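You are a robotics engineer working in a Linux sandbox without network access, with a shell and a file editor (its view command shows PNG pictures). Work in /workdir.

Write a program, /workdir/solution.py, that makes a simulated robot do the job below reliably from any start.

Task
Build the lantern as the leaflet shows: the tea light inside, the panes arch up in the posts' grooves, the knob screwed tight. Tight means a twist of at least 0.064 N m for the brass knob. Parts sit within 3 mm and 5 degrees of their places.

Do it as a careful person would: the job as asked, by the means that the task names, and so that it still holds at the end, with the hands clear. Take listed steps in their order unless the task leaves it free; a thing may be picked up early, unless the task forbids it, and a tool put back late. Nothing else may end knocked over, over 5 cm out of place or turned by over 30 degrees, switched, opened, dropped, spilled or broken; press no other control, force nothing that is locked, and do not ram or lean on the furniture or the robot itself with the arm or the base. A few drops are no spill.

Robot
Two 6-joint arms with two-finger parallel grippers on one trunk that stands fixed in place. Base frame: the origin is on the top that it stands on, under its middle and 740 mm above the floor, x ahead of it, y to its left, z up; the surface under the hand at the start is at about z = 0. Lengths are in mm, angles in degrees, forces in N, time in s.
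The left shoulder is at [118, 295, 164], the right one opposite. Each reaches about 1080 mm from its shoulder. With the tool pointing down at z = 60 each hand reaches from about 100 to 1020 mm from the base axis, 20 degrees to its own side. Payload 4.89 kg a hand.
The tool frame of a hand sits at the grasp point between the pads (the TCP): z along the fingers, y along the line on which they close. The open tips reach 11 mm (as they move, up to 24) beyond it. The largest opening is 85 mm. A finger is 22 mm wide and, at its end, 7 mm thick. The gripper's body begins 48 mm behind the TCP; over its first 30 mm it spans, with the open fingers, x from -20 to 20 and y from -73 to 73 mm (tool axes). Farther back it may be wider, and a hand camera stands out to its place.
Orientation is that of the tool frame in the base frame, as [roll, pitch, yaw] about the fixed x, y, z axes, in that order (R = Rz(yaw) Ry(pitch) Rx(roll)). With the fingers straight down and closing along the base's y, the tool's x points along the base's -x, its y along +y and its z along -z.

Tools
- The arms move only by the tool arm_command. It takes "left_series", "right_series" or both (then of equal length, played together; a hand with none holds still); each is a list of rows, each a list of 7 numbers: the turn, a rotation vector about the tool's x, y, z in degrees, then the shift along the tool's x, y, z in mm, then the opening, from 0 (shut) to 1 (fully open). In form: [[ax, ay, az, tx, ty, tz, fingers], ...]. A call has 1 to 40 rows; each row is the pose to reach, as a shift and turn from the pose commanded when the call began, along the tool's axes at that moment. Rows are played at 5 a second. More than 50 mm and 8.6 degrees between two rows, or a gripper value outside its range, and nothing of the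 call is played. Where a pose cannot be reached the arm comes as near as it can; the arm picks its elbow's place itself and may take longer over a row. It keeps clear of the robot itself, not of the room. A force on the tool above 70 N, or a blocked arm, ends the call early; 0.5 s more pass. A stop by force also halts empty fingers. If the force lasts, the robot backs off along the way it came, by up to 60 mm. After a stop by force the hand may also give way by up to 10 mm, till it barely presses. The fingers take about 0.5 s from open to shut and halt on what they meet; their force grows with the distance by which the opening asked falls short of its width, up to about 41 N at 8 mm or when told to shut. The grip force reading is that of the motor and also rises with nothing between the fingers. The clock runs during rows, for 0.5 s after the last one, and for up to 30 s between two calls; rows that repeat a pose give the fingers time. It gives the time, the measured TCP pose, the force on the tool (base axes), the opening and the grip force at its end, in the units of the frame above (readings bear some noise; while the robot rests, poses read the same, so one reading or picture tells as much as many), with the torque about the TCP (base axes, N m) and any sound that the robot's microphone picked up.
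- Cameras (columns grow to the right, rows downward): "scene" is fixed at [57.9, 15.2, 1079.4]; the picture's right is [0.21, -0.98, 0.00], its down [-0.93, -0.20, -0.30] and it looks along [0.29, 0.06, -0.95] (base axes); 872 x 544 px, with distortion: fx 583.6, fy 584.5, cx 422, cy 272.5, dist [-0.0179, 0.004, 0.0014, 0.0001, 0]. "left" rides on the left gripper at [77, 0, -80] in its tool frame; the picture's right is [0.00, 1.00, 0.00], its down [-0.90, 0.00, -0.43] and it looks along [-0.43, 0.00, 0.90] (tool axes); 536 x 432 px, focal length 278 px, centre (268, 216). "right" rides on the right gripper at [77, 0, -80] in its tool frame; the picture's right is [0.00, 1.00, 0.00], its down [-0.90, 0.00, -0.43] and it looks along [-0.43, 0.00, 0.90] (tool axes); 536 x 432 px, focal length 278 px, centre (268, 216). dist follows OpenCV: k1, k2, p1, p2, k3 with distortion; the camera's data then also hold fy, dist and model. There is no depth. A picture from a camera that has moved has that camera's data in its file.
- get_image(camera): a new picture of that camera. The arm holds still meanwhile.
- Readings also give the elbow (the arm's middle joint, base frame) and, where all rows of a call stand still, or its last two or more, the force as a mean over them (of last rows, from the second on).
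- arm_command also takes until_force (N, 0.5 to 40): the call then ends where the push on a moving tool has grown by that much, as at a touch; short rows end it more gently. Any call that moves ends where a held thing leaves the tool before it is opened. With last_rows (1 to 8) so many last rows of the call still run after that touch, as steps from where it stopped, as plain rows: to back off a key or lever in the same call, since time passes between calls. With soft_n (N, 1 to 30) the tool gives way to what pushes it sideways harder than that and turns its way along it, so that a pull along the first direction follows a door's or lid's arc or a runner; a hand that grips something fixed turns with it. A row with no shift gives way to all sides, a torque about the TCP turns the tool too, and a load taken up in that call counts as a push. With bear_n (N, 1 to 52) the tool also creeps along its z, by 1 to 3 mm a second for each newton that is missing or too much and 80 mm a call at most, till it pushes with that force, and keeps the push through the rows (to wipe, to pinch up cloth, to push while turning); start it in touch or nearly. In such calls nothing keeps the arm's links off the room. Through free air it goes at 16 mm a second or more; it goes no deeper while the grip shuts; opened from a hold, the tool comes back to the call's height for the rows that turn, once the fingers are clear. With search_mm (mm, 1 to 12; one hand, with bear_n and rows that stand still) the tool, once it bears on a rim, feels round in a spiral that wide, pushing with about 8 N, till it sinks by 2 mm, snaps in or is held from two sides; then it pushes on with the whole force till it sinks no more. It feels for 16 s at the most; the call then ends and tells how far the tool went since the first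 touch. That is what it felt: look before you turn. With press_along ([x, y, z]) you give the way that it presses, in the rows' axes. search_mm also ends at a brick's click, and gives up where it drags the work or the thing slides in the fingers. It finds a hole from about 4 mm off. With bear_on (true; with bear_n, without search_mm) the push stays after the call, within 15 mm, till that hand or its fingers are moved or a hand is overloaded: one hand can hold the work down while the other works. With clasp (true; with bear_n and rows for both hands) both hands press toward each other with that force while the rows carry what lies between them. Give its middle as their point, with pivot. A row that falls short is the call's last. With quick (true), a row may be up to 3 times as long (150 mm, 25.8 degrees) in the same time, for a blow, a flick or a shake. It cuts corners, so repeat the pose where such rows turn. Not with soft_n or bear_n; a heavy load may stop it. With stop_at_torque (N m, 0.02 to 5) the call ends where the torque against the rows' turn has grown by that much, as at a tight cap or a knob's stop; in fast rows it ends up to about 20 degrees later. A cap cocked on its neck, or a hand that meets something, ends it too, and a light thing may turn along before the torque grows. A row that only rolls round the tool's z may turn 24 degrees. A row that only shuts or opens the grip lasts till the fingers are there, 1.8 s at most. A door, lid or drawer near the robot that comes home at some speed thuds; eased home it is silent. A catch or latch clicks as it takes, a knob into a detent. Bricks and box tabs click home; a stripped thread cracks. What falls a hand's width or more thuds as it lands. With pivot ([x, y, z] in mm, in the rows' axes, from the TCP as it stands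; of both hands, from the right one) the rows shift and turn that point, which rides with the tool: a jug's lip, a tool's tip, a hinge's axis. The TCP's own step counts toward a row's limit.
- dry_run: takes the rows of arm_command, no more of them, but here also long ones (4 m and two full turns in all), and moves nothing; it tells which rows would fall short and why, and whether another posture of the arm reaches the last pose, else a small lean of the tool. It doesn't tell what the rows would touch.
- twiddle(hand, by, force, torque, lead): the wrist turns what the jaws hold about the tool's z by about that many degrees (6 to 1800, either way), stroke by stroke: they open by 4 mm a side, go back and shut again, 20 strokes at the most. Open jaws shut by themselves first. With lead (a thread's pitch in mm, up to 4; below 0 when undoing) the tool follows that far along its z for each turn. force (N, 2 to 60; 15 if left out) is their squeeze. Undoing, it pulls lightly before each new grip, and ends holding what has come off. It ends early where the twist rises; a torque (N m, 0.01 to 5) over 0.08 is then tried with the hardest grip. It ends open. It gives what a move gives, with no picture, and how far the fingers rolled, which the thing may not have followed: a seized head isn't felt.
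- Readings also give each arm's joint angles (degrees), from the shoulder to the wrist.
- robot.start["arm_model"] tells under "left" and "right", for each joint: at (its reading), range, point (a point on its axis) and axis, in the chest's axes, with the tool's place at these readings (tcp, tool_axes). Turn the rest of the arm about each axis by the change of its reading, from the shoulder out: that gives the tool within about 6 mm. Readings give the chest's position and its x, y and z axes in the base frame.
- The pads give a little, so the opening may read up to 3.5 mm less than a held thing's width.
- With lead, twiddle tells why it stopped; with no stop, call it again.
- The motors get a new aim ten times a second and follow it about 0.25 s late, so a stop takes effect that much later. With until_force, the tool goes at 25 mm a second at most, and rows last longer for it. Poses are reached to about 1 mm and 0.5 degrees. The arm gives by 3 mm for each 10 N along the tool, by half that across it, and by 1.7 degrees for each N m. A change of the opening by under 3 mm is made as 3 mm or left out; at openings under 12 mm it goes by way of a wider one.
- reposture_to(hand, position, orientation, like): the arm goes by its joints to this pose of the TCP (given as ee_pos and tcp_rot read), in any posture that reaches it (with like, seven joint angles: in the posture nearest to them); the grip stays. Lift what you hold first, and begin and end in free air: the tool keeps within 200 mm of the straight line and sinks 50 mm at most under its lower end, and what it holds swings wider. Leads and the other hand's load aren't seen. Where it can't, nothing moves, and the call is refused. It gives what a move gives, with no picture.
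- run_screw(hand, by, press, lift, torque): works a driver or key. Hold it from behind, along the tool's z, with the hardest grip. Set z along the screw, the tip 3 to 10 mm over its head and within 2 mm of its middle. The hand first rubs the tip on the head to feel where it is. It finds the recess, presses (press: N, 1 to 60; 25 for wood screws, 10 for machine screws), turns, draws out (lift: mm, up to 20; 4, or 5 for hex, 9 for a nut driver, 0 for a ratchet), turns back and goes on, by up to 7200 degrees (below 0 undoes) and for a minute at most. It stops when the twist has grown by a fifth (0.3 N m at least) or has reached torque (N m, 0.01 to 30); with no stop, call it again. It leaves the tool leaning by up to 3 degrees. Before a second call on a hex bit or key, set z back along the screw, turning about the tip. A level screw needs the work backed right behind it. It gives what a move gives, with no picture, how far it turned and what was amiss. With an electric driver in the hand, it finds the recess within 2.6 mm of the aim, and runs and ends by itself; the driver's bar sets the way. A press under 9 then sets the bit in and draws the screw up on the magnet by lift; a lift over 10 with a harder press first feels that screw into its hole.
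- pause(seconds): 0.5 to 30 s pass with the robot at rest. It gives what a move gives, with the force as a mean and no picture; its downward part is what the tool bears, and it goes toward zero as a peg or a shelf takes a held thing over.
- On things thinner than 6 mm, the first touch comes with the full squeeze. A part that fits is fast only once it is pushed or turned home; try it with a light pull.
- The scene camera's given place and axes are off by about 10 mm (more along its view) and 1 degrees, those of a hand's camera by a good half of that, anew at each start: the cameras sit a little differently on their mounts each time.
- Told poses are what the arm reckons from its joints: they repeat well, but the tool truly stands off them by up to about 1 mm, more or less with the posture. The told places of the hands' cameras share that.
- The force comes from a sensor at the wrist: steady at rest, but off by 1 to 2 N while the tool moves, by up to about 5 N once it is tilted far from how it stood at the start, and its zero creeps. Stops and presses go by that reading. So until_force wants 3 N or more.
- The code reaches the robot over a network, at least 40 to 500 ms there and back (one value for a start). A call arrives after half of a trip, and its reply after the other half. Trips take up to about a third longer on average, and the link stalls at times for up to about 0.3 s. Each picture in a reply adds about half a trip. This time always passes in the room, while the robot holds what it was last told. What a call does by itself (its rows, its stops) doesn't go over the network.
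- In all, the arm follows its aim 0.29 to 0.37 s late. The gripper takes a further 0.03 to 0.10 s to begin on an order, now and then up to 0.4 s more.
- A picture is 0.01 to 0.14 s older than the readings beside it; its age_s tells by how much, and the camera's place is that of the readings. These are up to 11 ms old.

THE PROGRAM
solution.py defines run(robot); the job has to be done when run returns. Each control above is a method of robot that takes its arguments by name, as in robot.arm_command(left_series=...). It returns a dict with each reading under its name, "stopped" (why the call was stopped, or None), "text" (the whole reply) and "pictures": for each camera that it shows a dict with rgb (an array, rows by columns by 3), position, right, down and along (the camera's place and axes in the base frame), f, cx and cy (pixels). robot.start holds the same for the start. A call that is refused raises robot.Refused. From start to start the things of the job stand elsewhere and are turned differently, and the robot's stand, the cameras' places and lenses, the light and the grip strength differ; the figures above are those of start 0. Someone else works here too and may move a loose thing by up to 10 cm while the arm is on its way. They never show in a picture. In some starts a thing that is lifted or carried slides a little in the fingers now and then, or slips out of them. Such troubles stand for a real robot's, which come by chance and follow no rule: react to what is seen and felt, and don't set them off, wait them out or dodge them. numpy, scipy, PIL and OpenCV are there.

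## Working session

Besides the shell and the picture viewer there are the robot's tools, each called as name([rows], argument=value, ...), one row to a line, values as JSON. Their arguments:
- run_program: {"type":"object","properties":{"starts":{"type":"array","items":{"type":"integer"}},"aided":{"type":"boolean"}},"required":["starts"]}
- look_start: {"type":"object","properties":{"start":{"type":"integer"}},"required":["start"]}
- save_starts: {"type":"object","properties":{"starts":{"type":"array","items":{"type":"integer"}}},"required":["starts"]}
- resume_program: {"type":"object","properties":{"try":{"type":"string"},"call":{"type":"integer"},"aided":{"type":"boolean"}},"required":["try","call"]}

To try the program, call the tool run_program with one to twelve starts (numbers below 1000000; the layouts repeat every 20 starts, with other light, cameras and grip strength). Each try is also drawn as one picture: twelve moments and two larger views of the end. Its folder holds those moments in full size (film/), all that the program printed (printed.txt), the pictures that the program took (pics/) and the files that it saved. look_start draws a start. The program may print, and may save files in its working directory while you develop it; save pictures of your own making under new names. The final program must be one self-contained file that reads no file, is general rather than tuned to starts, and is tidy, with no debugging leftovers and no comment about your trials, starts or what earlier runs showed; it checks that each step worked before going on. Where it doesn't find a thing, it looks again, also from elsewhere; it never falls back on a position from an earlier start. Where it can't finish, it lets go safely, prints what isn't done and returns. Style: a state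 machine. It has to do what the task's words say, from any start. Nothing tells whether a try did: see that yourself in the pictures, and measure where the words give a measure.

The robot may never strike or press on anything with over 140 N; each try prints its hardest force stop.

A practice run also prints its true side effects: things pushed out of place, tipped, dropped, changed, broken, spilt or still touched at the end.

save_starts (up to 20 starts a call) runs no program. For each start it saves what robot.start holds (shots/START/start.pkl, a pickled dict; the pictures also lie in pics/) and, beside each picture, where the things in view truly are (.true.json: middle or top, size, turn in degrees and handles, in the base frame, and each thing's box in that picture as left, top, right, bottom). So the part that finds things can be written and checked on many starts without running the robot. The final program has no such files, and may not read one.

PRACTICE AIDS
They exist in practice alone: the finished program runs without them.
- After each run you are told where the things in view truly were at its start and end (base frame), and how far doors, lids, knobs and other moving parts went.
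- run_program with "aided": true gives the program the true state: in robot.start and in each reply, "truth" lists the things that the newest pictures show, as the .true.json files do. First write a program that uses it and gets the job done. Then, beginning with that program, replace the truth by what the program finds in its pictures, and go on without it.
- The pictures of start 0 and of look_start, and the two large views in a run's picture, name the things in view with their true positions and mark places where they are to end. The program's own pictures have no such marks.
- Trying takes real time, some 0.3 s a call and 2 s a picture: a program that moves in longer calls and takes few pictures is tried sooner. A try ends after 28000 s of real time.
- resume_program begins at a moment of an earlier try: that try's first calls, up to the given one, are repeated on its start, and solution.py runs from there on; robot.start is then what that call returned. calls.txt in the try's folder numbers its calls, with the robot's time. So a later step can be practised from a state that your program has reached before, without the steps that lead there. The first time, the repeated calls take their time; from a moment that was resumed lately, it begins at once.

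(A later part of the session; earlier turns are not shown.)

```bash
cd /workdir && cat src/g_build.py tail.py
```

```text
# ------------------------------------------------------------------ the job

SURE = 0.6
SPARE_OPENING = 18.0
TWIST = 0.1


def grip_pose(part, yaw, flip, tilt, back):
    """The tool in the frame of a part that it holds."""
    return (spin(Z, yaw) @ shift(0, part.grip_y, part.grip_z) @ spin(Z, flip) @ spin(Y, tilt)
            @ pose(axes=DOWN) @ shift(0, 0, part.grip_depth - back - tip_reach(part.width)))


def grips(part):
    """Ways of holding a part, each with its tilt to the part's axis and how far it is drawn back."""
    yaws = np.arange(0, 360, 360 / part.turns if part.turns else 15)
    tilts = [0, 8, 16, 24, 32] + [45, 55, 70, 90] * part.topples
    return [(abs(tilt), back, grip_pose(part, yaw, flip, tilt, back))
            for yaw in yaws for flip in ((0, 180) if part.grip_y else (0,))
            for tilt in {*tilts, *(-t for t in tilts)} for back in np.arange(0, min(abs(tilt) / 4, part.grip_depth + 3) + 1, 2.5)]


def straight_way(seat, entry):
    """A part's poses on the way into its seat, closely spaced where it may touch."""
    heights = np.r_[entry + np.arange(2, -3, -1.0), np.arange(entry - 3, 3, -4.0), np.arange(2, -8, -1.0)]
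    return [raised(seat, height) for height in heights]


def corner_first_way(seat, entry, side):
    """A pane's poses into its grooves: one corner enters and eases its post aside, then the other follows."""
    def at(x, depth, tilt):
        return seat @ shift(side * x, 0, entry - depth) @ spin(Y, side * tilt) @ shift(-side * 36, 0, 0)
    marks = np.array([(34.3, -3, 4), (34.3, 2.7, 4), (37, 3, 4), (37, 3.5, 0), (36, 8, 0)])
    steps = [np.linspace(a, b, n + 1)[:-1] for a, b, n in zip(marks, marks[1:], (6, 2, 5, 2))]
    return [at(*mark) for mark in np.vstack(steps)] + straight_way(seat, entry - 7)[5:]


class Builder:
    """The state machine: each state is a method that returns the next one."""

    def __init__(self, robot):
        self.rig = Rig(robot)
        self.refused = robot.Refused
        self.steps = leaflet_steps()
        self.world = self.pilot = None
        self.step = self.thing = self.hand = None
        self.grip = None                  # the planned tool pose in the part's frame
        self.hold = None                  # the held part's pose in the tool's frame
        self.views = []
        self.troubles = 0

    def run(self):
        state = self.survey
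        while state:
            try:
                state = state()
            except (Trouble, self.refused) as trouble:
                print("trouble:", trouble)
                self.troubles += 1
                state = self.recover if self.troubles < 6 else None

    # ---- getting to know the place

    def survey(self):
        for hand in self.rig.hands:
            hand.move(raised(hand.aim, 380 - hand.aim[2, 3]), hand.home)
        views = [hand.look() for hand in self.rig.hands] + [self.rig.scene()]
        foot, match = find_foot(views)
        if match < 0.45:
            raise Trouble("the lantern's foot is not in sight")
        self.world = World(foot, find_leaflet(views[:2], foot))
        self.pilot = Pilot(self.world)
        for hand in self.rig.hands:
            self.take_over(hand)
            self.calibrate(hand)
        for hand, view in zip(self.rig.hands, views):
            view.camera = hand.bias @ view.tool @ hand.mount
        for thing in self.world.things:
            if thing.pose is None:
                thing.pose = self.spot(thing, views[:2])
        return self.choose

    def take_over(self, hand):
        self.pilot.park(self.rig.other(hand))
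        self.hand = hand

    def calibrate(self, hand):
        """Find how the hand's camera sits, from pictures of the foot, and the foot with it."""
        world = self.world
        top = world.foot[:3, 3]
        poses = [pose(top + place, turn(Z, yaw) @ DOWN) for place, yaw in
                 (((-20, 0, 270), 0), ((0, 0, 130), -100), ((0, 70, 170), 0), ((0, -70, 170), 0), ((0, 0, 130), 100))]
        for axes, distance in ((turn(Y, 25) @ DOWN, 250), (turn(X, -25 * hand.outward) @ DOWN, 270)):
            poses.append(pose(top - axes @ apply(hand.mount, distance * Z), axes))
        views, wobbles = [], []
        for T in poses:
            if self.pilot.go(hand, T):
                view = hand.look()
                seen = Loose(world.foot, (4, 4, 4, 0.5, 0.5, 1), shape=FOOT)
                scan([view], seen, grid((26, 2), (26, 2), (20, 4), (0, 0), (0, 0), (2, 2)))
                wobbles.append(Loose(np.eye(4), (0.3, 0.3, 0.3, 0.05, 0.05, 0.05)))
                wobbles[-1].x = untwist(inv(view.camera) @ world.foot @ inv(seen.pose) @ view.camera)
                views.append(view)
        foot = Loose(world.foot, (8, 8, 1, 0, 0, 2), shape=FOOT)
        mount = Loose(np.eye(4), (6, 6, 9, 0.6, 0.6, 0.5))
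        fit(views, [foot], reaches=(5, 8, 5, 3, 2, 2), cameras=[[mount, wobble] for wobble in wobbles])
        if len(views) < 4 or foot.support < 0.5:
            raise Trouble(f"the {hand.side} camera does not show the foot well")
        hand.mount = hand.mount @ mount.pose
        if hand is self.rig.hands[0]:
            world.move_foot(upright((*foot.pose[:2, 3], FOOT_TOP), heading(foot.pose)))
        correction = world.foot @ inv(foot.pose)
        hand.bias, hand.aim = correction @ hand.bias, correction @ hand.aim

    # ---- finding the next part

    def choose(self):
        self.troubles = 0
        self.step = next((step for step in self.steps if step.thing is None), None)
        if self.step is None:
            return self.finish
        built = [step.thing for step in self.steps]
        self.thing = next(t for t in self.world.things if t.part is self.step.part and t not in built)
        return self.find

    def spot(self, thing, views):
        """The likeliest pose of a loose thing in any of the views, or None."""
        known, foot = self.world.known(thing), self.world.foot
        found = [recognise([view], thing.part, place, known, foot)
                 for view in views for place in sightings(view, thing.part, known, foot)[:3]]
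        T, sure = max(found, key=lambda f: f[1], default=(None, 0.0))
        return T if sure > SURE else None

    def look_near(self, points, without, **options):
        """A picture of points by the nearer hand, or else by the other."""
        for hand in sorted(self.rig.hands, key=lambda hand: -hand.outward * points[:, 1].mean()):
            self.take_over(hand)
            hand.opening = OPEN
            view = self.pilot.look_at(hand, points, without, **options)
            if view:
                return view
        raise Trouble(f"no hand can look for the {self.thing.part.name}")

    def find(self):
        thing, part = self.thing, self.thing.part
        if thing.stand is not None:
            return self.find_in_rack
        if thing.pose is None:
            return self.search
        first = self.look_near(apply(thing.pose, part.points[::12]), [thing])
        self.views = [first]
        thing.pose = self.spot(thing, self.views)
        if thing.pose is None:
            return self.search
        second = self.pilot.look_at(self.hand, apply(thing.pose, part.points[::12]), [thing],
                                    not_along(thing.pose[:3, 3] - first.camera[:3, 3]))
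        if second:
            self.views.append(second)
            T, sure = recognise(self.views, part, apply(thing.pose, part.middle), self.world.known(thing), self.world.foot, 6)
            if sure < SURE:
                raise Trouble(f"the {part.name} is not where it was")
            thing.pose = T
        return self.approach

    def find_in_rack(self):
        thing, part = self.thing, self.thing.part
        points = apply(thing.stand, part.points[::12])
        options = {"dislike": not_along(thing.stand[:3, 0])} if part is PANE else {}
        self.views = [self.look_near(points[points[:, 2] > 40], [thing], **options)]
        body = in_rack(self.views, part, thing.stand, self.world.known(thing))
        thing.pose = upright(body.pose[:3, 3], heading(body.pose))
        if body.support < 0.55:
            thing.stand = None
            return self.find
        if part is POST:
            thing.pose = upright(body.pose[:3, 3], heading(grooves_forward(self.views, body.pose)[0]))
        return self.approach

    def search(self):
        thing = self.thing
        for hand in self.rig.hands:
            hand.opening = OPEN
            self.pilot.go(hand, hand.home)
        thing.pose = self.spot(thing, [hand.look() for hand in self.rig.hands])
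        for place in ((-120, 230), (60, 230), (0, 0), (-160, 0), (-120, -230), (60, -230)):
            if thing.pose is None:
                view = self.look_near(apply(self.world.foot, square(120, 0, place)), self.world.things, distance=280)
                thing.pose = self.spot(thing, [view])
        if thing.pose is None:
            raise Trouble(f"the {thing.part.name} is not in sight")
        return self.find

    # ---- taking hold

    def seats(self, hold):
        """Turns about its seat with which the part, held so, can be seated, the best first."""
        hand, part, options = self.hand, self.step.part, []
        if 180 - lean(hold) > (3 if part is KNOB else 20):
            return []
        for yaw in [0] if part is POST else np.arange(0, 360, 360 / part.turns if part.turns else 30):
            T = self.world.foot @ self.step.seat @ spin(Z, yaw) @ inv(hold)
            room = self.pilot.room_at(hand, T, part.width + 12, self.thing)
            if room > 1.5:
                options.append((abs(hand.posture(T)[-1]) / 10 - min(room, 10), yaw))
        return [yaw for _, yaw in sorted(options)]

    def rests(self, hold, standing):
        """Poses in which the part, held so, can be put down, standing or lying, and taken again to more avail."""
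        hand, part = self.hand, self.thing.part
        handy = apply(self.world.foot, (-40, 110 * hand.outward, 0))
        spots = sorted(self.world.free_spots(self.thing, (part.radius if standing else part.size / 2) * 1.3 + 22),
                       key=lambda place: np.linalg.norm(place - handy))
        for place, yaw in itertools.product(spots[:16:3], range(0, 360, 45)):
            axes = turn(Z, yaw) if standing else turn(Z, yaw) @ swing(hold[2, :3], -Z)
            T = resting(part, axes[None], place, self.world.foot)
            T = T if standing else settled(part, T, self.world.foot)
            again = [g for tilt, _, g in grips(part) if tilt == (0 if standing else 45) and lean(T @ g) > 130]
            if (self.pilot.room_at(hand, T @ inv(hold), part.width + SPARE_OPENING, self.thing) > 1.5
                    and any(self.pilot.room_at(hand, T @ g, part.width + SPARE_OPENING, self.thing) > 2 for g in again[:10])):
                yield T

    def approach(self):
        thing, part, hand = self.thing, self.thing.part, self.hand
        opening = hand.opening = part.width + SPARE_OPENING
        lying = lean(thing.pose) > 55
        options = []
        for tilt, back, grip in grips(part):
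            T = thing.pose @ grip
            if lean(T) > 120 and abs(T[2, 1]) < (0.14 if lying else 0.5):
                options.append((tilt + 2 * back + 0.5 * (180 - lean(T)) + 0.03 * gap(T, hand.aim)[1], tilt, grip))
        usable, outlets = [], {}
        for cost, tilt, grip in sorted(options, key=lambda option: option[0]):
            if len(usable) > 3 and cost > min(c for c, _ in usable):
                break
            T = thing.pose @ grip
            room = self.pilot.room_at(hand, T, opening, thing)
            if room < 2 or self.pilot.room_at(hand, T @ shift(0, 0, -25), opening) < 2:
                continue
            if self.seats(inv(grip)):
                usable.append((cost + 3 * max(0, 8 - room), grip))
            elif part is not PANE:
                way = round(inv(grip)[0, 2], 2), tilt
                if way not in outlets:
                    outlets[way] = (30 if tilt < 60 and next(self.rests(inv(grip), True), None) is not None else 90 if lying else None)
                if outlets[way]:
                    usable.append((cost + 3 * max(0, 8 - room) + outlets[way], grip))
        for _, grip in sorted(usable, key=lambda option: option[0])[:8]:
            T = thing.pose @ grip
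            back = tip_reach(opening) + 18 - apply(inv(grip), part.shape.corners)[:, 2].min()
            if self.pilot.go(hand, T @ shift(0, 0, -min(back, 70)), [T]):
                self.grip = grip
                return self.grasp
        raise Trouble(f"no way to take hold of the {part.name}")

    def grasp(self):
        thing, part, hand = self.thing, self.thing.part, self.hand
        known = self.world.known(thing)
        self.views.append(hand.look())
        if thing.stand is not None:
            T = in_rack(self.views, part, thing.pose, known).pose
            thing.pose = upright(T[:3, 3], heading(T))
        else:
            T, sure = refine(self.views, part, thing.pose, known, self.world.foot)
            if sure < SURE:
                raise Trouble(f"the {part.name} is not where it was")
            thing.pose = T if part.turns else pose(T[:3, 3], swing(thing.pose[:3, 2], T[:3, 2]) @ thing.pose[:3, :3])
        T = thing.pose @ self.grip
        if hand.move(T @ shift(0, 0, 5 - gap(hand.aim, T)[0]), T, step=4, until_force=6):
            raise Trouble(f"the fingers met something on the way to the {part.name}")
        hand.set_fingers(0)
        if not self.is_holding():
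            raise Trouble(f"the fingers missed the {part.name}")
        self.hold = inv(hand.tool) @ thing.pose
        self.hold[1, 3] = inv(self.grip)[1, 3]
        thing.pose = None
        hand.move(raised(T, 25), step=5)
        return self.carry

    def is_holding(self):
        width = self.thing.part.width
        return max(width - 4, 0.8) < self.hand.width < width + 2.5

    def check_hold(self, views):
        """See how the part sits in the fingers; it may have slid and turned between the pads."""
        part, tool, known = self.thing.part, views[0].tool, self.world.known()
        if not self.is_holding():
            raise Trouble(f"the {part.name} has left the fingers")
        bodies = [Loose(tool @ self.hold, sigma, tool @ shift(0, 0, 12), part.shape)
                  for sigma in ((1, 0.3, 0.7, 0.3, 1, 0.3), (8, 0.3, 8, 0.3, 8, 0.3))]
        scan(views, bodies[1], grid((8, 1), (0, 0), (12, 1), (0, 0), (12, 1), (0, 0)), known)
        for body in bodies:
            fit(views, [body], known, reaches=(3, 2, 2))
        still, slid = bodies
        self.hold = inv(tool) @ (slid if slid.support > still.support + 0.04 else still).pose

    # ---- seating

    def carry(self):
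        hand, part = self.hand, self.thing.part
        if part is not PANE:
            self.check_hold([hand.look()])
        for yaw in self.seats(self.hold):
            seat = self.world.foot @ self.step.seat @ spin(Z, yaw)
            over = raised(seat, part.entry + 25) @ inv(self.hold)
            if self.pilot.go(hand, over, [seat @ inv(self.hold)], apply(self.hold, part.points)):
                self.hold = self.hold @ spin(Z, -yaw)
                return self.insert
        return self.put_down

    def put_down(self):
        hand, thing, part = self.hand, self.thing, self.thing.part
        for T in itertools.islice(itertools.chain(self.rests(self.hold, True), self.rests(self.hold, False)), 12):
            if self.pilot.go(hand, raised(T, 25) @ inv(self.hold), [T @ inv(self.hold)], apply(self.hold, part.points)):
                break
        else:
            raise Trouble(f"no place to put the {part.name} down")
        self.check_hold([hand.look()])
        hand.move(raised(T, 8) @ inv(self.hold), step=8)
        hand.move(raised(T, -8) @ inv(self.hold), step=1, until_force=3)
        thing.stand = None
        self.let_go(SPARE_OPENING)
        return self.find

    def let_go(self, spare):
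        hand, part = self.hand, self.thing.part
        self.thing.pose, self.hold = hand.tool @ self.hold, None
        hand.set_fingers(part.width + spare)
        hand.move(hand.aim @ shift(0, 0, -55), step=10)

    def watch(self):
        """Set the other hand so that its camera sees the held pane and the posts from the side."""
        seat, other = self.world.foot @ self.step.seat, self.rig.other(self.hand)

        def dislike(sight, T):
            apart = np.linalg.norm((T - self.world.foot)[:2, 3])
            return 200 * (1 - abs(sight @ seat[:3, 1])) + 200 * max(0, sight[1] * other.outward + 0.3) + 5 * max(0, 190 - apart)

        other.opening = OPEN
        points = apply(raised(seat, 120), PANE.points[::12])
        if not self.pilot.look_at(other, points, self.world.things, dislike, distance=300):
            raise Trouble("the other hand cannot watch the pane")

    def seat_in(self, views):
        """Where the step's seat is, by pictures of the foot and of the parts that carry it; later views are trued to the first."""
        world, step = self.world, self.step
        load = [] if self.hold is None else [(self.thing.part.shape.solids, views[0].tool @ self.hold)]
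        foot = Loose(world.foot, (1, 1, 0.7, 0.1, 0.1, 0.2), shape=FOOT)
        wobbles = [Loose(np.eye(4), (1, 1, 1, 0.15, 0.15, 0.15)) for _ in views[1:]]
        fit(views, [foot], world.known()[1:] + load, (4, 3, 2, 2), [[]] + [[wobble] for wobble in wobbles])
        for view, wobble in zip(views[1:], wobbles):
            view.camera = view.camera @ wobble.pose
        if not step.carriers:
            return foot.pose @ step.seat
        things = [carrier.thing for carrier in step.carriers]
        bodies = [Loose(foot.pose @ carrier.seat, (0.7, 0.7, 0.4, 0.4, 0.4, 0.8), shape=carrier.part.shape)
                  for carrier in step.carriers]
        fit(views, bodies, world.known(*things) + load, reaches=(4, 3, 2, 2))
        top = square(16, things[0].part.hull[0].high[2])
        planned, seen = (np.vstack([apply(T, top) for T in poses])
                         for poses in zip(*[(body.guess, body.pose) for body in bodies]))
        return level_match(planned, seen) @ foot.pose @ step.seat

    def align(self):
        """Look at the held part and at its seat, which is returned."""
        views = [self.hand.look()] + ([self.rig.other(self.hand).look()] if self.step.part is PANE else [])
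        seat = self.seat_in(views)
        self.check_hold(views)
        return seat

    def insert(self):
        hand, part = self.hand, self.thing.part
        if part is PANE:
            self.watch()
        hand.move(raised(self.align(), part.entry + 7) @ inv(self.hold), step=8)
        for k, offset in enumerate([(0, 0), (0, 0.6), (0, -0.6), (0, 0), (0.8, 0), (-0.8, 0), (0, 0), (0.7, 0.7), (-0.7, -0.7),
                                    (0, 0), (0.7, -0.7), (-0.7, 0.7)]):
            if offset == (0, 0):
                seat = self.align()
            aim = pose((seat @ inv(self.hold))[:3, :3] @ (*offset, 0)) @ seat
            way = corner_first_way(aim, part.entry, (-1) ** (k // 3)) if part is PANE else straight_way(aim, part.entry)
            hand.move(raised(way[0], 2) @ inv(self.hold), step=4)
            hand.play([T @ inv(self.hold) for T in way], until_force=4)
            above = (hand.tool @ self.hold - seat)[2, 3]
            print("insert", part.name, offset, "above", round(above, 2), hand.force)
            if part is KNOB:
                return self.screw
            if above < part.entry - 4.5 - 6 * (part is PANE):
                return self.release
            hand.move(raised(hand.aim, part.entry + 7 - above), step=5)
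        raise Trouble(f"the {part.name} does not go in")

    def screw(self):
        hand = self.hand
        for _ in range(3):
            reply = self.rig.call("twiddle", hand=hand.side, by=1800, torque=TWIST, lead=1.0)
            print(reply["text"])
        hand.aim = hand.tool
        return self.release

    def release(self):
        self.let_go(12)
        return self.verify

    def verify(self):
        thing, part = self.thing, self.thing.part
        thing.pose = None
        views = [self.hand.look()] + ([self.rig.other(self.hand).look()] if part is PANE else [])
        body = Loose(self.seat_in(views), (1.5, 1.5, 2, 1, 1, 1.5), shape=part.shape)
        fit(views, [body], self.world.known(), reaches=(5, 3, 2, 2))
        print("seated", part.name, body.x, body.support)
        thing.pose, thing.stand, self.step.thing = self.world.foot @ self.step.seat, None, thing
        return self.choose

    # ---- trouble, and the end

    def recover(self):
        hand, thing = self.hand, self.thing
        if self.hold is not None and self.is_holding():
            hand.move(raised(hand.aim, 25), step=5)
            return self.carry
        if self.hold is not None:
            thing.pose = settled(thing.part, hand.tool @ self.hold, self.world.foot)
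            self.hold = None
        hand.set_fingers(max(hand.width, thing.part.width + SPARE_OPENING))
        hand.move(hand.aim @ shift(0, 0, -30), step=10)
        return self.find

    def finish(self):
        for hand in self.rig.hands:
            self.pilot.park(hand)


def run(robot):
    Builder(robot).run()


# ---- development hooks
import pickle, time, os, sys, traceback
np.set_printoptions(precision=2, suppress=True, linewidth=170)
RESUME = None
LOG = dict(calls=0, shots=[], fits=0)
_call, _fit = Rig.call, fit


def call(self, name, **a):
    LOG['calls'] += 1
    r = _call(self, name, **a)
    if r.get('stopped') and 'as much as was asked' not in r['stopped']:
        b = LOG.get('b'); print('   STOP', name, r['stopped'][:200], b.hand.tool[:3, 3] if b and b.hand else '', [l for l in r['text'].split('\n') if 'sound' in l])
    if name == 'dry_run' and 'short' in r['text']: print('   dry:', r['text'][:150])
    return r
Rig.call = call


def draw(view, bodies, others):
    k = 2
    im = cv2.resize((255 * (view.rgb[:, :, ::-1] / 255.) ** 0.75).astype(np.uint8), None, fx=k, fy=k, interpolation=cv2.INTER_CUBIC)
    for b in bodies:
        rest = list(others) + [(o.shape.solids, o.pose) for o in bodies if o is not b]
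        p, uv, n = visible_edges(view, view.camera, b, rest)
        if not len(p): continue
        off, st = edge_offsets(view, uv, n, 2)
        for q, o, s in zip(uv, off, st):
            cv2.circle(im, tuple(np.round(((q + .5) * k - .5) * 16).astype(int)), 14, (0, 255, 0) if (s > 1.5 and abs(o) < 0.8) else (0, 0, 255), -1, cv2.LINE_AA, 4)
    return im


def fit(views, bodies, others=(), reaches=(8, 5, 3, 2), cameras=None):
    _fit(views, bodies, others, reaches, cameras)
    who = sys._getframe(1).f_code.co_name
    if who not in ('refit',):
        for b in bodies: print('     fit', who, 'pic', getattr(views[-1], 'n', '?'), b.x, 'sup %.2f/%d' % (b.support, b.seen), 'sd', b.spread)
        if who == 'calibrate': print('     mount', cameras[0][0].x, cameras[0][0].spread)
        elif who in ('check_hold', 'seat_in', 'release', 'verify'):
            LOG['fits'] += 1
            for v in views: cv2.imwrite('f%03d_%s_%s.jpg' % (getattr(v, 'n', 0), who, LOG['fits']), draw(v, bodies, others))


_look = Hand.look
def look(self):
    v = _look(self)
    b = LOG.get('b')
    if b and b.hold is not None and self is b.hand and self.rig.read.get('truth'):
        T = self.tool @ b.hold; c = apply(T, b.thing.part.shape.corners[:, 2].max() / 2 * Z)
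        for t in sorted([t for t in self.rig.read['truth'] if b.thing.part.name in t['name']], key=lambda t: np.linalg.norm(t['centre'] - c))[:1]:
            print('     true-held', self.tool[:3, :3].T @ (t['centre'] - c), 'tilt', t['tilt'], 'vs %.1f' % lean(T), 'w', self.width)
    v.n = len(LOG['shots']); v.truth = self.rig.read.get('truth'); v.side = self.side; v.call = LOG['calls']
    LOG['shots'].append(dict(rgb=v.rgb, camera=v.camera, tool=v.tool, focal=v.focal, centre=v.centre, side=v.side, truth=v.truth,
                             widths=[h.width for h in self.rig.hands], tools=[h.tool for h in self.rig.hands]))
    return v
Hand.look = look

STATES = 'survey choose find find_in_rack search approach grasp carry put_down insert screw release verify finish recover inspect'.split()
def traced(name):
    inner = getattr(Builder, name)
    def state(self):
        t = time.process_time()
        print('[%s] call %d t=%.0f %s %s' % (name, LOG['calls'], self.rig.read['time'], self.thing.part.name if self.thing else '', self.hand.side if self.hand else ''))
        save(self, name)
        try:
            return inner(self)
        finally:
            if time.process_time() - t > 3: print('   cpu %.1f' % (time.process_time() - t))
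            if self.thing and self.thing.pose is not None and name in ('find', 'find_in_rack', 'search', 'release', 'put_down'):
                T = self.thing.pose; c = apply(T, self.thing.part.shape.corners[:, 2].max() / 2 * Z)
                tr = [t for t in self.rig.read.get('truth') or [] if self.thing.part.name in t['name']]
                print('   at', c, 'lean %.1f yaw %.1f' % (lean(T), heading(T)), [(t['centre'], t['tilt'], t['yaw']) for t in sorted(tr, key=lambda t: np.linalg.norm(t['centre'] - c))[:1]])
    setattr(Builder, name, state)
for n in STATES:
    if hasattr(Builder, n): traced(n)

PARTS = dict((p.name, p) for p in (HOLDER, LIGHT, POST, PANE, FRAME, ROOF, KNOB))
SAVED = {}
class Keep(pickle.Pickler):
    def persistent_id(self, o):
        if isinstance(o, Part): return ('part', o.name)
        if o is LOG.get('robot') or o is LOG['robot'].Refused: return ('robot', o is LOG['robot'])
        if isinstance(o, View): return ('view', getattr(o, 'n', -1))
        if isinstance(o, type) and o.__name__ in globals() and globals()[o.__name__] is o and o.__module__ == Builder.__module__: return ('class', o.__name__)
def save(b, name):
    import io
    f = io.BytesIO(); read = b.rig.read; b.rig.read = {k: v for k, v in read.items() if k != 'pictures'}
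    try: Keep(f).dump(b.__dict__)
    finally: b.rig.read = read
    SAVED[LOG['calls']] = (name, f.getvalue(), len(LOG['shots']))
def view_of(s, n):
    v = View(dict(rgb=s['rgb'], right=s['camera'][:3, 0], down=s['camera'][:3, 1], along=s['camera'][:3, 2], position=s['camera'][:3, 3], f=s['focal'][0], fy=s['focal'][1], cx=s['centre'][0] + .5, cy=s['centre'][1] + .5),
             [(finger_solids(w) + HAND_SOLIDS[:1], T) for w, T in zip(s['widths'], s['tools'])])
    v.tool, v.n, v.truth, v.side = s['tool'], n, s['truth'], s['side']
    return v
def restore(path, call, robot):
    import io
    d = pickle.load(open(path, 'rb')); name, blob, n = d['saved'][call]
    class Get(pickle.Unpickler):
        def persistent_load(self, p):
            return {'part': lambda: PARTS[p[1]], 'robot': lambda: robot if p[1] else getattr(robot, 'Refused', Exception), 'class': lambda: globals()[p[1]],
                    'view': lambda: view_of(d['shots'][p[1]], p[1]) if p[1] >= 0 else None}[p[0]]()
    b = Builder.__new__(Builder); b.__dict__.update(Get(io.BytesIO(blob)).load())
    LOG['calls'], LOG['shots'] = call, d['shots'][:n]
    SAVED.update({k: v for k, v in d['saved'].items() if k <= call})
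    return b, name


def run(robot):
    LOG['robot'] = robot
    try:
        if RESUME:
            b, name = restore(RESUME[0], RESUME[1], robot)
            b.rig.read.update(robot.start)
            for old, new in zip(b.steps, leaflet_steps()): old.seat = new.seat
            b.survey, real = getattr(b, name), b.survey
            first = b.survey
            def once():
                del b.__dict__['survey']
                return first()
            b.survey = once
        else:
            b = Builder(robot)
        LOG['b'] = b
        b.run()
    except Exception:
        print(traceback.format_exc())
    finally:
        pickle.dump(dict(saved=SAVED, shots=LOG['shots']), open('state.pkl', 'wb'))
        print('calls', LOG['calls'], 'pictures', len(LOG['shots']), 'cpu %.0f' % time.process_time())
```

```bash
cd /workdir && ls runs | tail -20 && ls runs/012_start3 | grep -v '^f[0-9]' && grep -v '^     fit\|true-held' runs/012_start3/printed.txt | cut -c1-220 | head -150
```

```text
002_start1
003_start1
004_start1
005_start1
006_start0
006_start2
006_start5
006_start8
007_start2
008_start2
009_start0
010_start0
011_start2
012_start3
012_start4
012_start7
calls.txt
film
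film.png
pics
printed.txt
solution.py
state.pkl
[survey] call 0 t=0  
     mount [ 6.34  2.88 12.41 -0.34  0.07 -0.36] [0.33 0.36 0.51 0.06 0.08 0.14]
     mount [ 2.55 -1.12 -1.31 -0.46  0.05  0.57] [0.38 0.39 0.52 0.06 0.09 0.15]
   cpu 22.2
[choose] call 51 t=62  right
[find] call 51 t=62 candle holder right
   at [273.79 -48.78  18.56] lean 0.2 yaw -0.0 [([274.0, -49.0, 19.0], 0, -144.0)]
[approach] call 57 t=81 candle holder right
[grasp] call 59 t=84 candle holder right
[carry] call 63 t=90 candle holder right
[insert] call 66 t=95 candle holder right
insert candle holder (0, 0) above -0.06 [-0.2 -0.3  0.4]
[release] call 71 t=101 candle holder right
   at [385.22 -94.92  31.66] lean 0.2 yaw 0.3 [([385.0, -95.0, 32.0], 0, -53.0)]
[verify] call 73 t=104 candle holder right
seated candle holder [-0.03 -0.49  0.23  0.16 -0.33 -0.  ] 1.0
[choose] call 74 t=104 candle holder right
[find] call 74 t=104 tea light right
   at [207.2  153.35  26.08] lean 0.2 yaw 0.6 [([207.0, 153.0, 27.0], 0, -142.0)]
[approach] call 82 t=115 tea light left
[grasp] call 84 t=119 tea light left
[carry] call 88 t=126 tea light left
[insert] call 91 t=130 tea light left
insert tea light (0, 0) above -0.58 [-0.1 -0.1  1. ]
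[release] call 96 t=137 tea light left
   at [384.45 -95.1   50.97] lean 0.3 yaw 0.1 [([384.0, -95.0, 52.0], 0, -82.0)]
[verify] call 98 t=140 tea light left
seated tea light [-0.79  0.46  0.78  0.49  0.71  0.  ] 0.9764705882352941
[choose] call 99 t=140 tea light left
[find] call 99 t=140 post left
   at [444.46  85.74  69.  ] lean 0.0 yaw 0.1 [([445.0, 85.0, 69.0], 0, -180.0)]
[find_in_rack] call 99 t=140 post left
   at [445.63  84.77  68.32] lean 0.0 yaw 1.0 [([445.0, 85.0, 69.0], 0, -180.0)]
[approach] call 102 t=143 post left
[grasp] call 104 t=145 post left
[carry] call 108 t=151 post left
[insert] call 112 t=158 post left
insert post (0, 0) above 14.23 [ 0.7 -0.8 -0.7]
insert post (0, 0.6) above 0.43 [0.2 0.1 0.3]
[release] call 120 t=169 post left
   at [424.7  -54.76  74.07] lean 0.2 yaw -179.9 [([425.0, -55.0, 74.0], 0, 0.0)]
[verify] call 122 t=172 post left
seated post [-0.25 -0.26  0.02 -0.33 -0.12 -0.66] 0.9476439790575916
[choose] call 123 t=172 post left
[find] call 123 t=172 post left
   at [444.33 155.74  69.  ] lean 0.0 yaw 0.1 [([445.0, 155.0, 69.0], 0, 0.0)]
[find_in_rack] call 123 t=172 post left
   at [443.2  155.52  68.72] lean 0.0 yaw -179.8 [([445.0, 155.0, 69.0], 0, 0.0)]
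[approach] call 126 t=175 post left
[grasp] call 128 t=177 post left
[carry] call 132 t=184 post left
[insert] call 135 t=189 post left
insert post (0, 0) above 0.65 [0.1 0.1 0.1]
[release] call 140 t=196 post left
   at [345.1  -54.63  74.09] lean 0.1 yaw -89.8 [([345.0, -55.0, 74.0], 0, 90.0)]
[verify] call 142 t=199 post left
seated post [-0.66  0.44 -0.64  0.01  0.4  -0.44] 0.9948186528497409
[choose] call 143 t=199 post left
[find] call 143 t=199 post left
   at [374.46  85.61  69.  ] lean 0.0 yaw 0.1 [([375.0, 85.0, 69.0], 0, 0.0)]
[find_in_rack] call 143 t=199 post left
   at [373.16  85.35  68.72] lean 0.0 yaw 180.0 [([375.0, 85.0, 69.0], 0, 0.0)]
[approach] call 146 t=201 post left
[grasp] call 148 t=203 post left
[carry] call 152 t=210 post left
[insert] call 156 t=218 post left
insert post (0, 0) above 0.58 [0.2 0.4 0.4]
[release] call 161 t=225 post left
   at [ 344.66 -134.42   74.53] lean 0.2 yaw 0.1 [([345.0, -135.0, 74.0], 0, -180.0)]
[verify] call 163 t=228 post left
seated post [-0.22  0.52  0.44  0.46 -0.1   0.13] 1.0
[choose] call 164 t=228 post left
[find] call 164 t=228 post left
   at [374.33 155.61  69.  ] lean 0.0 yaw 0.1 [([375.0, 155.0, 69.0], 0, -90.0)]
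[find_in_rack] call 164 t=228 post left
   at [374.54 156.06  68.6 ] lean 0.0 yaw 90.1 [([375.0, 155.0, 69.0], 0, -90.0)]
[approach] call 167 t=231 post left
[grasp] call 169 t=232 post left
[carry] call 173 t=239 post left
[insert] call 176 t=244 post left
insert post (0, 0) above 0.14 [0.3 0.3 0.4]
[release] call 181 t=251 post left
   at [ 425.04 -134.05   73.91] lean 0.2 yaw 90.1 [([425.0, -135.0, 74.0], 0, -90.0)]
[verify] call 183 t=254 post left
seated post [-0.04 -0.3   0.16 -0.16 -0.29 -0.22] 1.0
[choose] call 184 t=254 post left
[find] call 184 t=254 pane left
   at [ 380.11 -259.38   61.  ] lean 0.0 yaw 90.1 [([378.0, -260.0, 61.0], 2, -90.0)]
[find_in_rack] call 184 t=254 pane left
   at [ 379.9  -259.47   60.87] lean 0.0 yaw 90.2 [([378.0, -260.0, 61.0], 2, -90.0)]
[approach] call 189 t=261 pane right
[grasp] call 191 t=264 pane right
[carry] call 195 t=271 pane right
[insert] call 197 t=275 pane right
insert pane (0, 0) above 6.05 [0.5 0.  0.6]
[release] call 207 t=292 pane right
   at [385.19 -54.21  86.99] lean 0.3 yaw 0.2 [([385.0, -55.0, 81.0], 0, 0.0)]
[verify] call 209 t=295 pane right
seated pane [ 0.02 -0.23 -2.13  0.19 -0.79  0.  ] 0.9879518072289156
[choose] call 211 t=295 pane right
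[find] call 211 t=295 pane right
   at [ 450.11 -259.25   61.  ] lean 0.0 yaw 90.1 [([448.0, -260.0, 61.0], 2, -90.0)]
[find_in_rack] call 211 t=295 pane right
   at [ 449.79 -258.65   61.27] lean 0.0 yaw 90.3 [([448.0, -260.0, 61.0], 2, -90.0)]
[approach] call 216 t=302 pane right
[grasp] call 218 t=305 pane right
[carry] call 222 t=312 pane right
[insert] call 225 t=319 pane right
insert pane (0, 0) above 0.76 [0.4 0.2 0.2]
[release] call 236 t=339 pane right
   at [344.52 -94.4   81.48] lean 0.0 yaw 90.2 [([345.0, -94.0, 81.0], 0, 90.0)]
[verify] call 238 t=342 pane right
seated pane [-0.   -0.07 -0.64  0.06  0.44  0.25] 0.9761904761904762
[choose] call 240 t=342 pane right
[find] call 240 t=342 pane right
   at [ 380.31 -369.38   61.  ] lean 0.0 yaw 90.1 [([378.0, -370.0, 61.0], 2, -90.0)]
[find_in_rack] call 240 t=342 pane right
   at [ 380.58 -369.41   60.72] lean 0.0 yaw 90.1 [([378.0, -370.0, 61.0], 2, -90.0)]
[approach] call 246 t=356 pane right
[grasp] call 249 t=365 pane right
[carry] call 253 t=371 pane right
[insert] call 255 t=376 pane right
insert pane (0, 0) above 0.29 [ 0.1 -0.1  0.8]
[release] call 266 t=394 pane right
   at [ 385.3  -134.16   81.11] lean 0.2 yaw 179.7 [([385.0, -135.0, 81.0], 0, 179.0)]
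[verify] call 268 t=397 pane right
seated pane [ 0.    0.03 -2.29 -0.03 -0.03 -0.72] 1.0
[choose] call 270 t=397 pane right
[find] call 270 t=397 pane right
   at [ 450.31 -369.25   61.  ] lean 0.0 yaw 90.1 [([448.0, -370.0, 61.0], 2, -90.0)]
[find_in_rack] call 270 t=397 pane right
   at [ 450.76 -368.93   60.85] lean 0.0 yaw 90.1 [([448.0, -370.0, 61.0], 2, -90.0)]
[approach] call 275 t=404 pane right
[grasp] call 277 t=407 pane right
[carry] call 281 t=414 pane right
[insert] call 284 t=421 pane right
insert pane (0, 0) above -0.42 [0.  0.1 1. ]
[release] call 295 t=441 pane right
   at [425.17 -94.75  80.42] lean 0.0 yaw -89.8 [([425.0, -95.0, 81.0], 0, 90.0)]
[verify] call 297 t=445 pane right
seated pane [-0.    0.56  0.01  0.13  1.42  0.04] 0.9111111111111111
[choose] call 299 t=445 pane right
[find] call 299 t=445 frame right
   at [ 281.19 -243.54   15.66] lean 0.1 yaw 6.0 [([281.0, -244.0, 16.0], 0, -174.0)]
[approach] call 307 t=458 frame right
[grasp] call 309 t=462 frame right
[carry] call 313 t=468 frame right
[insert] call 317 t=476 frame right
insert frame (0, 0) above 0.9 [-0.2  0.2  0.7]
[release] call 322 t=482 frame right
```

```bash
cd /workdir && for s in 3 4 7; do echo == $s; grep -v '^     fit' runs/012_start$s/printed.txt | cut -c1-260 | sed -n '/\[find\].*frame/,$p' | grep -v '^\[' | grep -v 'joint\|elbow\|chest\|^left_\|tcp_rot'; done; for s in 3 4 7; do grep '^insert\|trouble\|STOP' runs/012_start$s/printed.txt | cut -c1-100 | tr '\n' ';'; echo; done
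```

```text
== 3
   at [ 281.19 -243.54   15.66] lean 0.1 yaw 6.0 [([281.0, -244.0, 16.0], 0, -174.0)]
     true-held [-0.27  0.07 -0.85] tilt 0 vs 0.1 w 22.8
     true-held [-0.46 -0.31 -0.6 ] tilt 0 vs 0.1 w 22.8
     true-held [-0.22 -0.38 -0.04] tilt 0 vs 0.1 w 22.8
insert frame (0, 0) above 0.9 [-0.2  0.2  0.7]
   at [385.   -94.62 131.86] lean 0.2 yaw 0.2 [([385.0, -95.0, 132.0], 0, 0.0)]
seated frame [ 0.29 -0.96  1.05 -0.3  -0.23 -0.58] 0.9583333333333334
   at [ 292.92 -371.48   37.49] lean 0.1 yaw 0.1 [([292.0, -372.0, 38.0], 0, -90.0)]
     true-held [-0.58  0.57 -0.3 ] tilt 0 vs 0.5 w 30.0
     true-held [-1.1  -0.78  0.36] tilt 0 vs 0.2 w 30.0
     true-held [-0.65 -0.56  0.08] tilt 0 vs 0.2 w 30.0
insert roof (0, 0) above 1.91 [0.  0.2 0.3]
   at [385.41 -94.38 160.93] lean 0.4 yaw 0.1 [([386.0, -95.0, 161.0], 0, 90.0)]
seated roof [ 0.08  0.3   1.68 -0.02 -0.43 -0.04] 0.8959731543624161
   cpu 3.7
   at [263.71  46.82  21.49] lean 0.1 yaw -0.0 [([264.0, 46.0, 22.0], 0, -77.0)]
     true-held [ 1.04  0.04 -0.54] tilt 0 vs 0.1 w 23.6
     true-held [ 0.26 -0.43 -0.2 ] tilt 1 vs 0.3 w 23.6
     true-held [-0.49 -0.18  0.09] tilt 1 vs 0.3 w 23.6
insert knob (0, 0) above 8.14 [ 0.3 -0.2  0.6]
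time: 622.6
right_ee_pos: [339.2, -425.1, 420.2]
right_wrist_force: [0.2, -0.2, -0.3]
right_mean force: [0.23, -0.1, -0.31]
right_moment: [0.02, 0.02, 0.0]
right_grip_width: 42.4
right_finger_force: 0.0
fingers rolled: 1040.0
strokes: 7
time: 692.0
right_ee_pos: [339.2, -425.1, 420.2]
right_wrist_force: [0.1, 0.1, -0.5]
right_mean force: [0.2, -0.02, -0.38]
right_moment: [-0.02, 0.01, 0.02]
right_grip_width: 42.4
right_finger_force: 0.1
fingers rolled: 1080.0
strokes: 7
   STOP twiddle the twist at the wrist rose to the torque asked for [385.8  -96.4  206.93] []
time: 713.6
right_ee_pos: [339.2, -425.1, 420.2]
right_wrist_force: [0.2, -0.2, -0.4]
right_mean force: [0.26, -0.07, -0.39]
right_moment: [0.03, 0.03, 0.0]
right_grip_width: 42.4
right_finger_force: 0.0
fingers rolled: 30.0
strokes: 2
stopped: the twist at the wrist rose to the torque asked for
   at [384.66 -96.44 193.52] lean 1.8 yaw 57.0 [([385.0, -95.0, 193.0], 0, 132.0)]
seated knob [-0.01  0.46  1.88  0.6   0.56 -0.  ] 0.9482758620689655
calls 380 pictures 111 cpu 70
== 4
   at [ 243.04 -209.22   15.91] lean 0.1 yaw 14.8 [([243.0, -208.0, 16.0], 0, -165.0)]
trouble: the frame is not where it was
   at [ 243.   -209.18   16.3 ] lean 0.2 yaw 14.8 [([243.0, -208.0, 16.0], 0, -165.0)]
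     true-held [-0.83  1.39  0.51] tilt 0 vs 0.2 w 22.6
     true-held [ 0.    0.87 -0.28] tilt 0 vs 0.2 w 22.6
     true-held [ 0.09  0.86 -0.51] tilt 0 vs 0.2 w 22.6
insert frame (0, 0) above 1.1 [0.3 0.  1.1]
   at [ 385.08 -145.97  132.12] lean 0.2 yaw 0.1 [([385.0, -145.0, 132.0], 0, -180.0)]
seated frame [ 0.31 -1.14  1.15 -0.02 -0.05 -0.56] 0.9550173010380623
   at [ 305.24 -372.74   37.93] lean 0.2 yaw 66.7 [([305.0, -372.0, 38.0], 0, -23.0)]
     true-held [ 0.41 -0.76 -0.83] tilt 0 vs 0.1 w 30.0
     true-held [-0.77  0.77 -0.46] tilt 1 vs 0.1 w 30.0
     true-held [-0.94  0.51  0.31] tilt 1 vs 0.2 w 30.0
insert roof (0, 0) above 1.94 [0.4 0.4 1.5]
   at [ 385.28 -146.19  161.1 ] lean 0.3 yaw 0.1 [([386.0, -145.0, 161.0], 0, 90.0)]
seated roof [ 0.52  0.04  1.52  0.25 -0.04 -0.08] 0.8402777777777778
   cpu 3.5
   at [271.31 140.47  21.71] lean 0.0 yaw -0.3 [([271.0, 141.0, 22.0], 0, -15.0)]
   cpu 3.1
     true-held [ 0.69 -0.21 -0.66] tilt 0 vs 0.0 w 23.8
     true-held [ 0.86  0.57 -0.63] tilt 1 vs 0.2 w 23.8
     true-held [0.62 0.54 0.34] tilt 0 vs 0.3 w 23.8
insert knob (0, 0) above 7.79 [-0.6 -0.3  0.9]
time: 624.8
right_ee_pos: [338.2, -474.8, 420.6]
right_wrist_force: [0.5, -0.1, -1.1]
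right_mean force: [0.28, -0.36, -1.2]
right_moment: [0.02, 0.11, -0.02]
right_grip_width: 42.5
right_finger_force: 0.1
fingers rolled: 1040.0
strokes: 7
time: 685.5
right_ee_pos: [338.2, -474.8, 420.6]
right_wrist_force: [0.8, -0.2, -1.1]
right_mean force: [0.43, -0.38, -1.22]
right_moment: [0.03, 0.14, -0.03]
right_grip_width: 42.5
right_finger_force: 0.0
fingers rolled: 900.0
strokes: 6
   STOP twiddle the twist at the wrist rose to the torque asked for [ 384.1  -146.1   210.41] []
time: 718.4
right_ee_pos: [338.2, -474.8, 420.6]
right_wrist_force: [0.4, -0.4, -1.2]
right_mean force: [0.5, -0.31, -1.15]
right_moment: [0.06, 0.1, -0.03]
right_grip_width: 42.5
right_finger_force: 0.0
fingers rolled: 206.0
strokes: 4
stopped: the twist at the wrist rose to the torque asked for
   at [ 384.5  -146.89  194.62] lean 0.7 yaw -14.5 [([385.0, -145.0, 193.0], 0, 15.0)]
seated knob [ 0.02  0.21  2.32  0.07 -0.13  0.  ] 1.0
calls 401 pictures 115 cpu 72
== 7
   cpu 3.4
   at [156.84 -16.8   13.14] lean 5.0 yaw 37.4 [([157.0, -17.0, 14.0], 5, 127.0)]
     true-held [-0.2  -0.15 -0.35] tilt 5 vs 5.0 w 22.9
     true-held [-0.08 -0.4  -0.11] tilt 0 vs 0.3 w 22.9
     true-held [ 0.72 -0.17 -0.53] tilt 0 vs 0.2 w 22.9
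insert frame (0, 0) above 0.64 [-0.5  0.3  2.1]
   at [335.44   5.02 131.64] lean 0.3 yaw 0.2 [([335.0, 5.0, 132.0], 0, -90.0)]
seated frame [-0.4   0.66  0.9   0.08 -0.13  0.56] 0.9217687074829932
   at [ 225.65 -226.77   37.39] lean 0.2 yaw 38.0 [([226.0, -227.0, 38.0], 0, 38.0)]
     true-held [ 0.26 -0.18 -0.7 ] tilt 0 vs 0.2 w 30.0
     true-held [-0.1  -0.32 -0.53] tilt 1 vs 0.3 w 30.0
     true-held [-0.11 -0.55 -0.55] tilt 1 vs 0.3 w 30.0
insert roof (0, 0) above 1.75 [ 0.1 -0.5  1.3]
   at [334.63   5.18 160.74] lean 0.1 yaw 0.0 [([335.0, 5.0, 161.0], 0, -90.0)]
seated roof [ 0.02 -0.3   1.5  -0.07 -0.17 -0.09] 0.8679245283018868
   cpu 3.5
   at [193.92 147.57  21.31] lean 0.1 yaw 0.2 [([194.0, 147.0, 22.0], 0, -15.0)]
     true-held [ 0.61  0.33 -0.79] tilt 0 vs 0.1 w 23.7
     true-held [ 0.68  0.41 -0.83] tilt 0 vs 0.3 w 23.7
     true-held [ 0.11 -0.58  0.53] tilt 1 vs 0.2 w 23.7
insert knob (0, 0) above 8.0 [-0.3  0.2  1.4]
time: 712.0
right_ee_pos: [340.0, -324.7, 420.6]
right_wrist_force: [0.5, -0.5, -0.3]
right_mean force: [0.51, -0.45, -0.41]
right_moment: [0.05, 0.06, -0.01]
right_grip_width: 42.5
right_finger_force: 0.1
fingers rolled: 1060.0
strokes: 7
time: 782.9
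right_ee_pos: [340.0, -324.7, 420.5]
right_wrist_force: [0.7, -0.5, -0.5]
right_mean force: [0.53, -0.55, -0.41]
right_moment: [0.07, 0.1, -0.02]
right_grip_width: 42.5
right_finger_force: 0.1
fingers rolled: 1080.0
strokes: 7
   STOP twiddle the twist at the wrist rose to the torque asked for [334.9    3.8  208.31] []
time: 803.4
right_ee_pos: [340.0, -324.7, 420.6]
right_wrist_force: [0.6, -0.7, -0.6]
right_mean force: [0.52, -0.62, -0.41]
right_moment: [0.09, 0.09, -0.02]
right_grip_width: 42.5
right_finger_force: 0.0
fingers rolled: 9.0
strokes: 2
stopped: the twist at the wrist rose to the torque asked for
   at [335.36   3.6  193.96] lean 0.6 yaw -3.8 [([335.0, 5.0, 193.0], 0, -136.0)]
seated knob [ 0.06  0.25  1.94 -0.05  0.56 -0.  ] 0.9572649572649573
calls 402 pictures 111 cpu 72
insert candle holder (0, 0) above -0.06 [-0.2 -0.3  0.4];insert tea light (0, 0) above -0.58 [-0.1 -0.1  1. ];insert post (0, 0) above 14.23 [ 0.7 -0.8 -0.7];insert post (0, 0.6) above 0.43 [0.2 0.1 0.3];insert post (0, 0) above 0.65 [0.1 0.1 0.1];insert post (0, 0) above 0.58 [0.2 0.4 0.4];insert post (0, 0) above 0.14 [0.3 0.3 0.4];insert pane (0, 0) above 6.05 [0.5 0.  0.6];insert pane (0, 0) above 0.76 [0.4 0.2 0.2];insert pane (0, 0) above 0.29 [ 0.1 -0.1  0.8];insert pane (0, 0) above -0.42 [0.  0.1 1. ];insert frame (0, 0) above 0.9 [-0.2  0.2  0.7];insert roof (0, 0) above 1.91 [0.  0.2 0.3];insert knob (0, 0) above 8.14 [ 0.3 -0.2  0.6];   STOP twiddle the twist at the wrist rose to the torque asked for [385.8  -96.4  206.93] [];
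insert candle holder (0, 0) above -0.11 [-0.2 -0.4  0.3];insert tea light (0, 0) above -0.33 [ 0.9 -0.2  1.1];insert post (0, 0) above -0.16 [ 0.1 -0.4  0.4];insert post (0, 0) above 13.5 [-0.5 -0.4 -0.2];insert post (0, 0.6) above 13.2 [-0.3 -0.2  0.1];insert post (0, -0.6) above 13.7 [-0.1 -0.5  0.9];insert post (0, 0) above -0.38 [-0.4 -0.6  0.8];insert post (0, 0) above 0.04 [-0.7 -0.2  0.6];insert post (0, 0) above 0.04 [-0.7 -0.3  0.6];insert pane (0, 0) above 0.22 [0.4 0.2 0.4];insert pane (0, 0) above -0.28 [ 0.6 -0.5  0.7];insert pane (0, 0) above -0.49 [ 0.1 -0.8  1.3];insert pane (0, 0) above 105.54 [-0.1  0.7  1.5];insert pane (0, 0.6) above 0.51 [0.8 0.3 0.9];trouble: the frame is not where it was;insert frame (0, 0) above 1.1 [0.3 0.  1.1];insert roof (0, 0) above 1.94 [0.4 0.4 1.5];insert knob (0, 0) above 7.79 [-0.6 -0.3  0.9];   STOP twiddle the twist at the wrist rose to the torque asked for [ 384.1  -146.1   210.41] [];
insert candle holder (0, 0) above -0.6 [1.  0.  1.1];insert tea light (0, 0) above 0.89 [ 0.7 -1.   0.2];insert post (0, 0) above 14.42 [0.1 0.  0.5];insert post (0, 0.6) above 0.42 [0.  0.  1.3];insert post (0, 0) above 14.18 [-0.2  0.1  0.1];insert post (0, 0.6) above 0.28 [ 0.  -0.5  0.8];insert post (0, 0) above 13.65 [-0.7 -0.3  1. ];insert post (0, 0.6) above 13.45 [ 0.3 -0.1  0.1];insert post (0, -0.6) above -0.65 [ 0.3 -0.3  1. ];insert post (0, 0) above 13.86 [-0.2 -0.5  0.9];insert post (0, 0.6) above 13.96 [-0.4 -0.1  0.9];insert post (0, -0.6) above -0.83 [0.2 0.  1.2];insert pane (0, 0) above -0.26 [ 0.5 -0.3  0.7];insert pane (0, 0) above 0.44 [-0.2 -0.5  0.7];insert pane (0, 0) above -0.56 [ 0.3 -0.4  1. ];insert pane (0, 0) above -0.07 [ 0.3 -0.3  0.9];insert frame (0, 0) above 0.64 [-0.5  0.3  2.1];insert roof (0, 0) above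 1.75 [ 0.1 -0.5  1.3];insert knob (0, 0) above 8.0 [-0.3  0.2  1.4];   STOP twiddle the twist at the wrist rose to the torque asked for [334.9    3.8  208.31] [];
```

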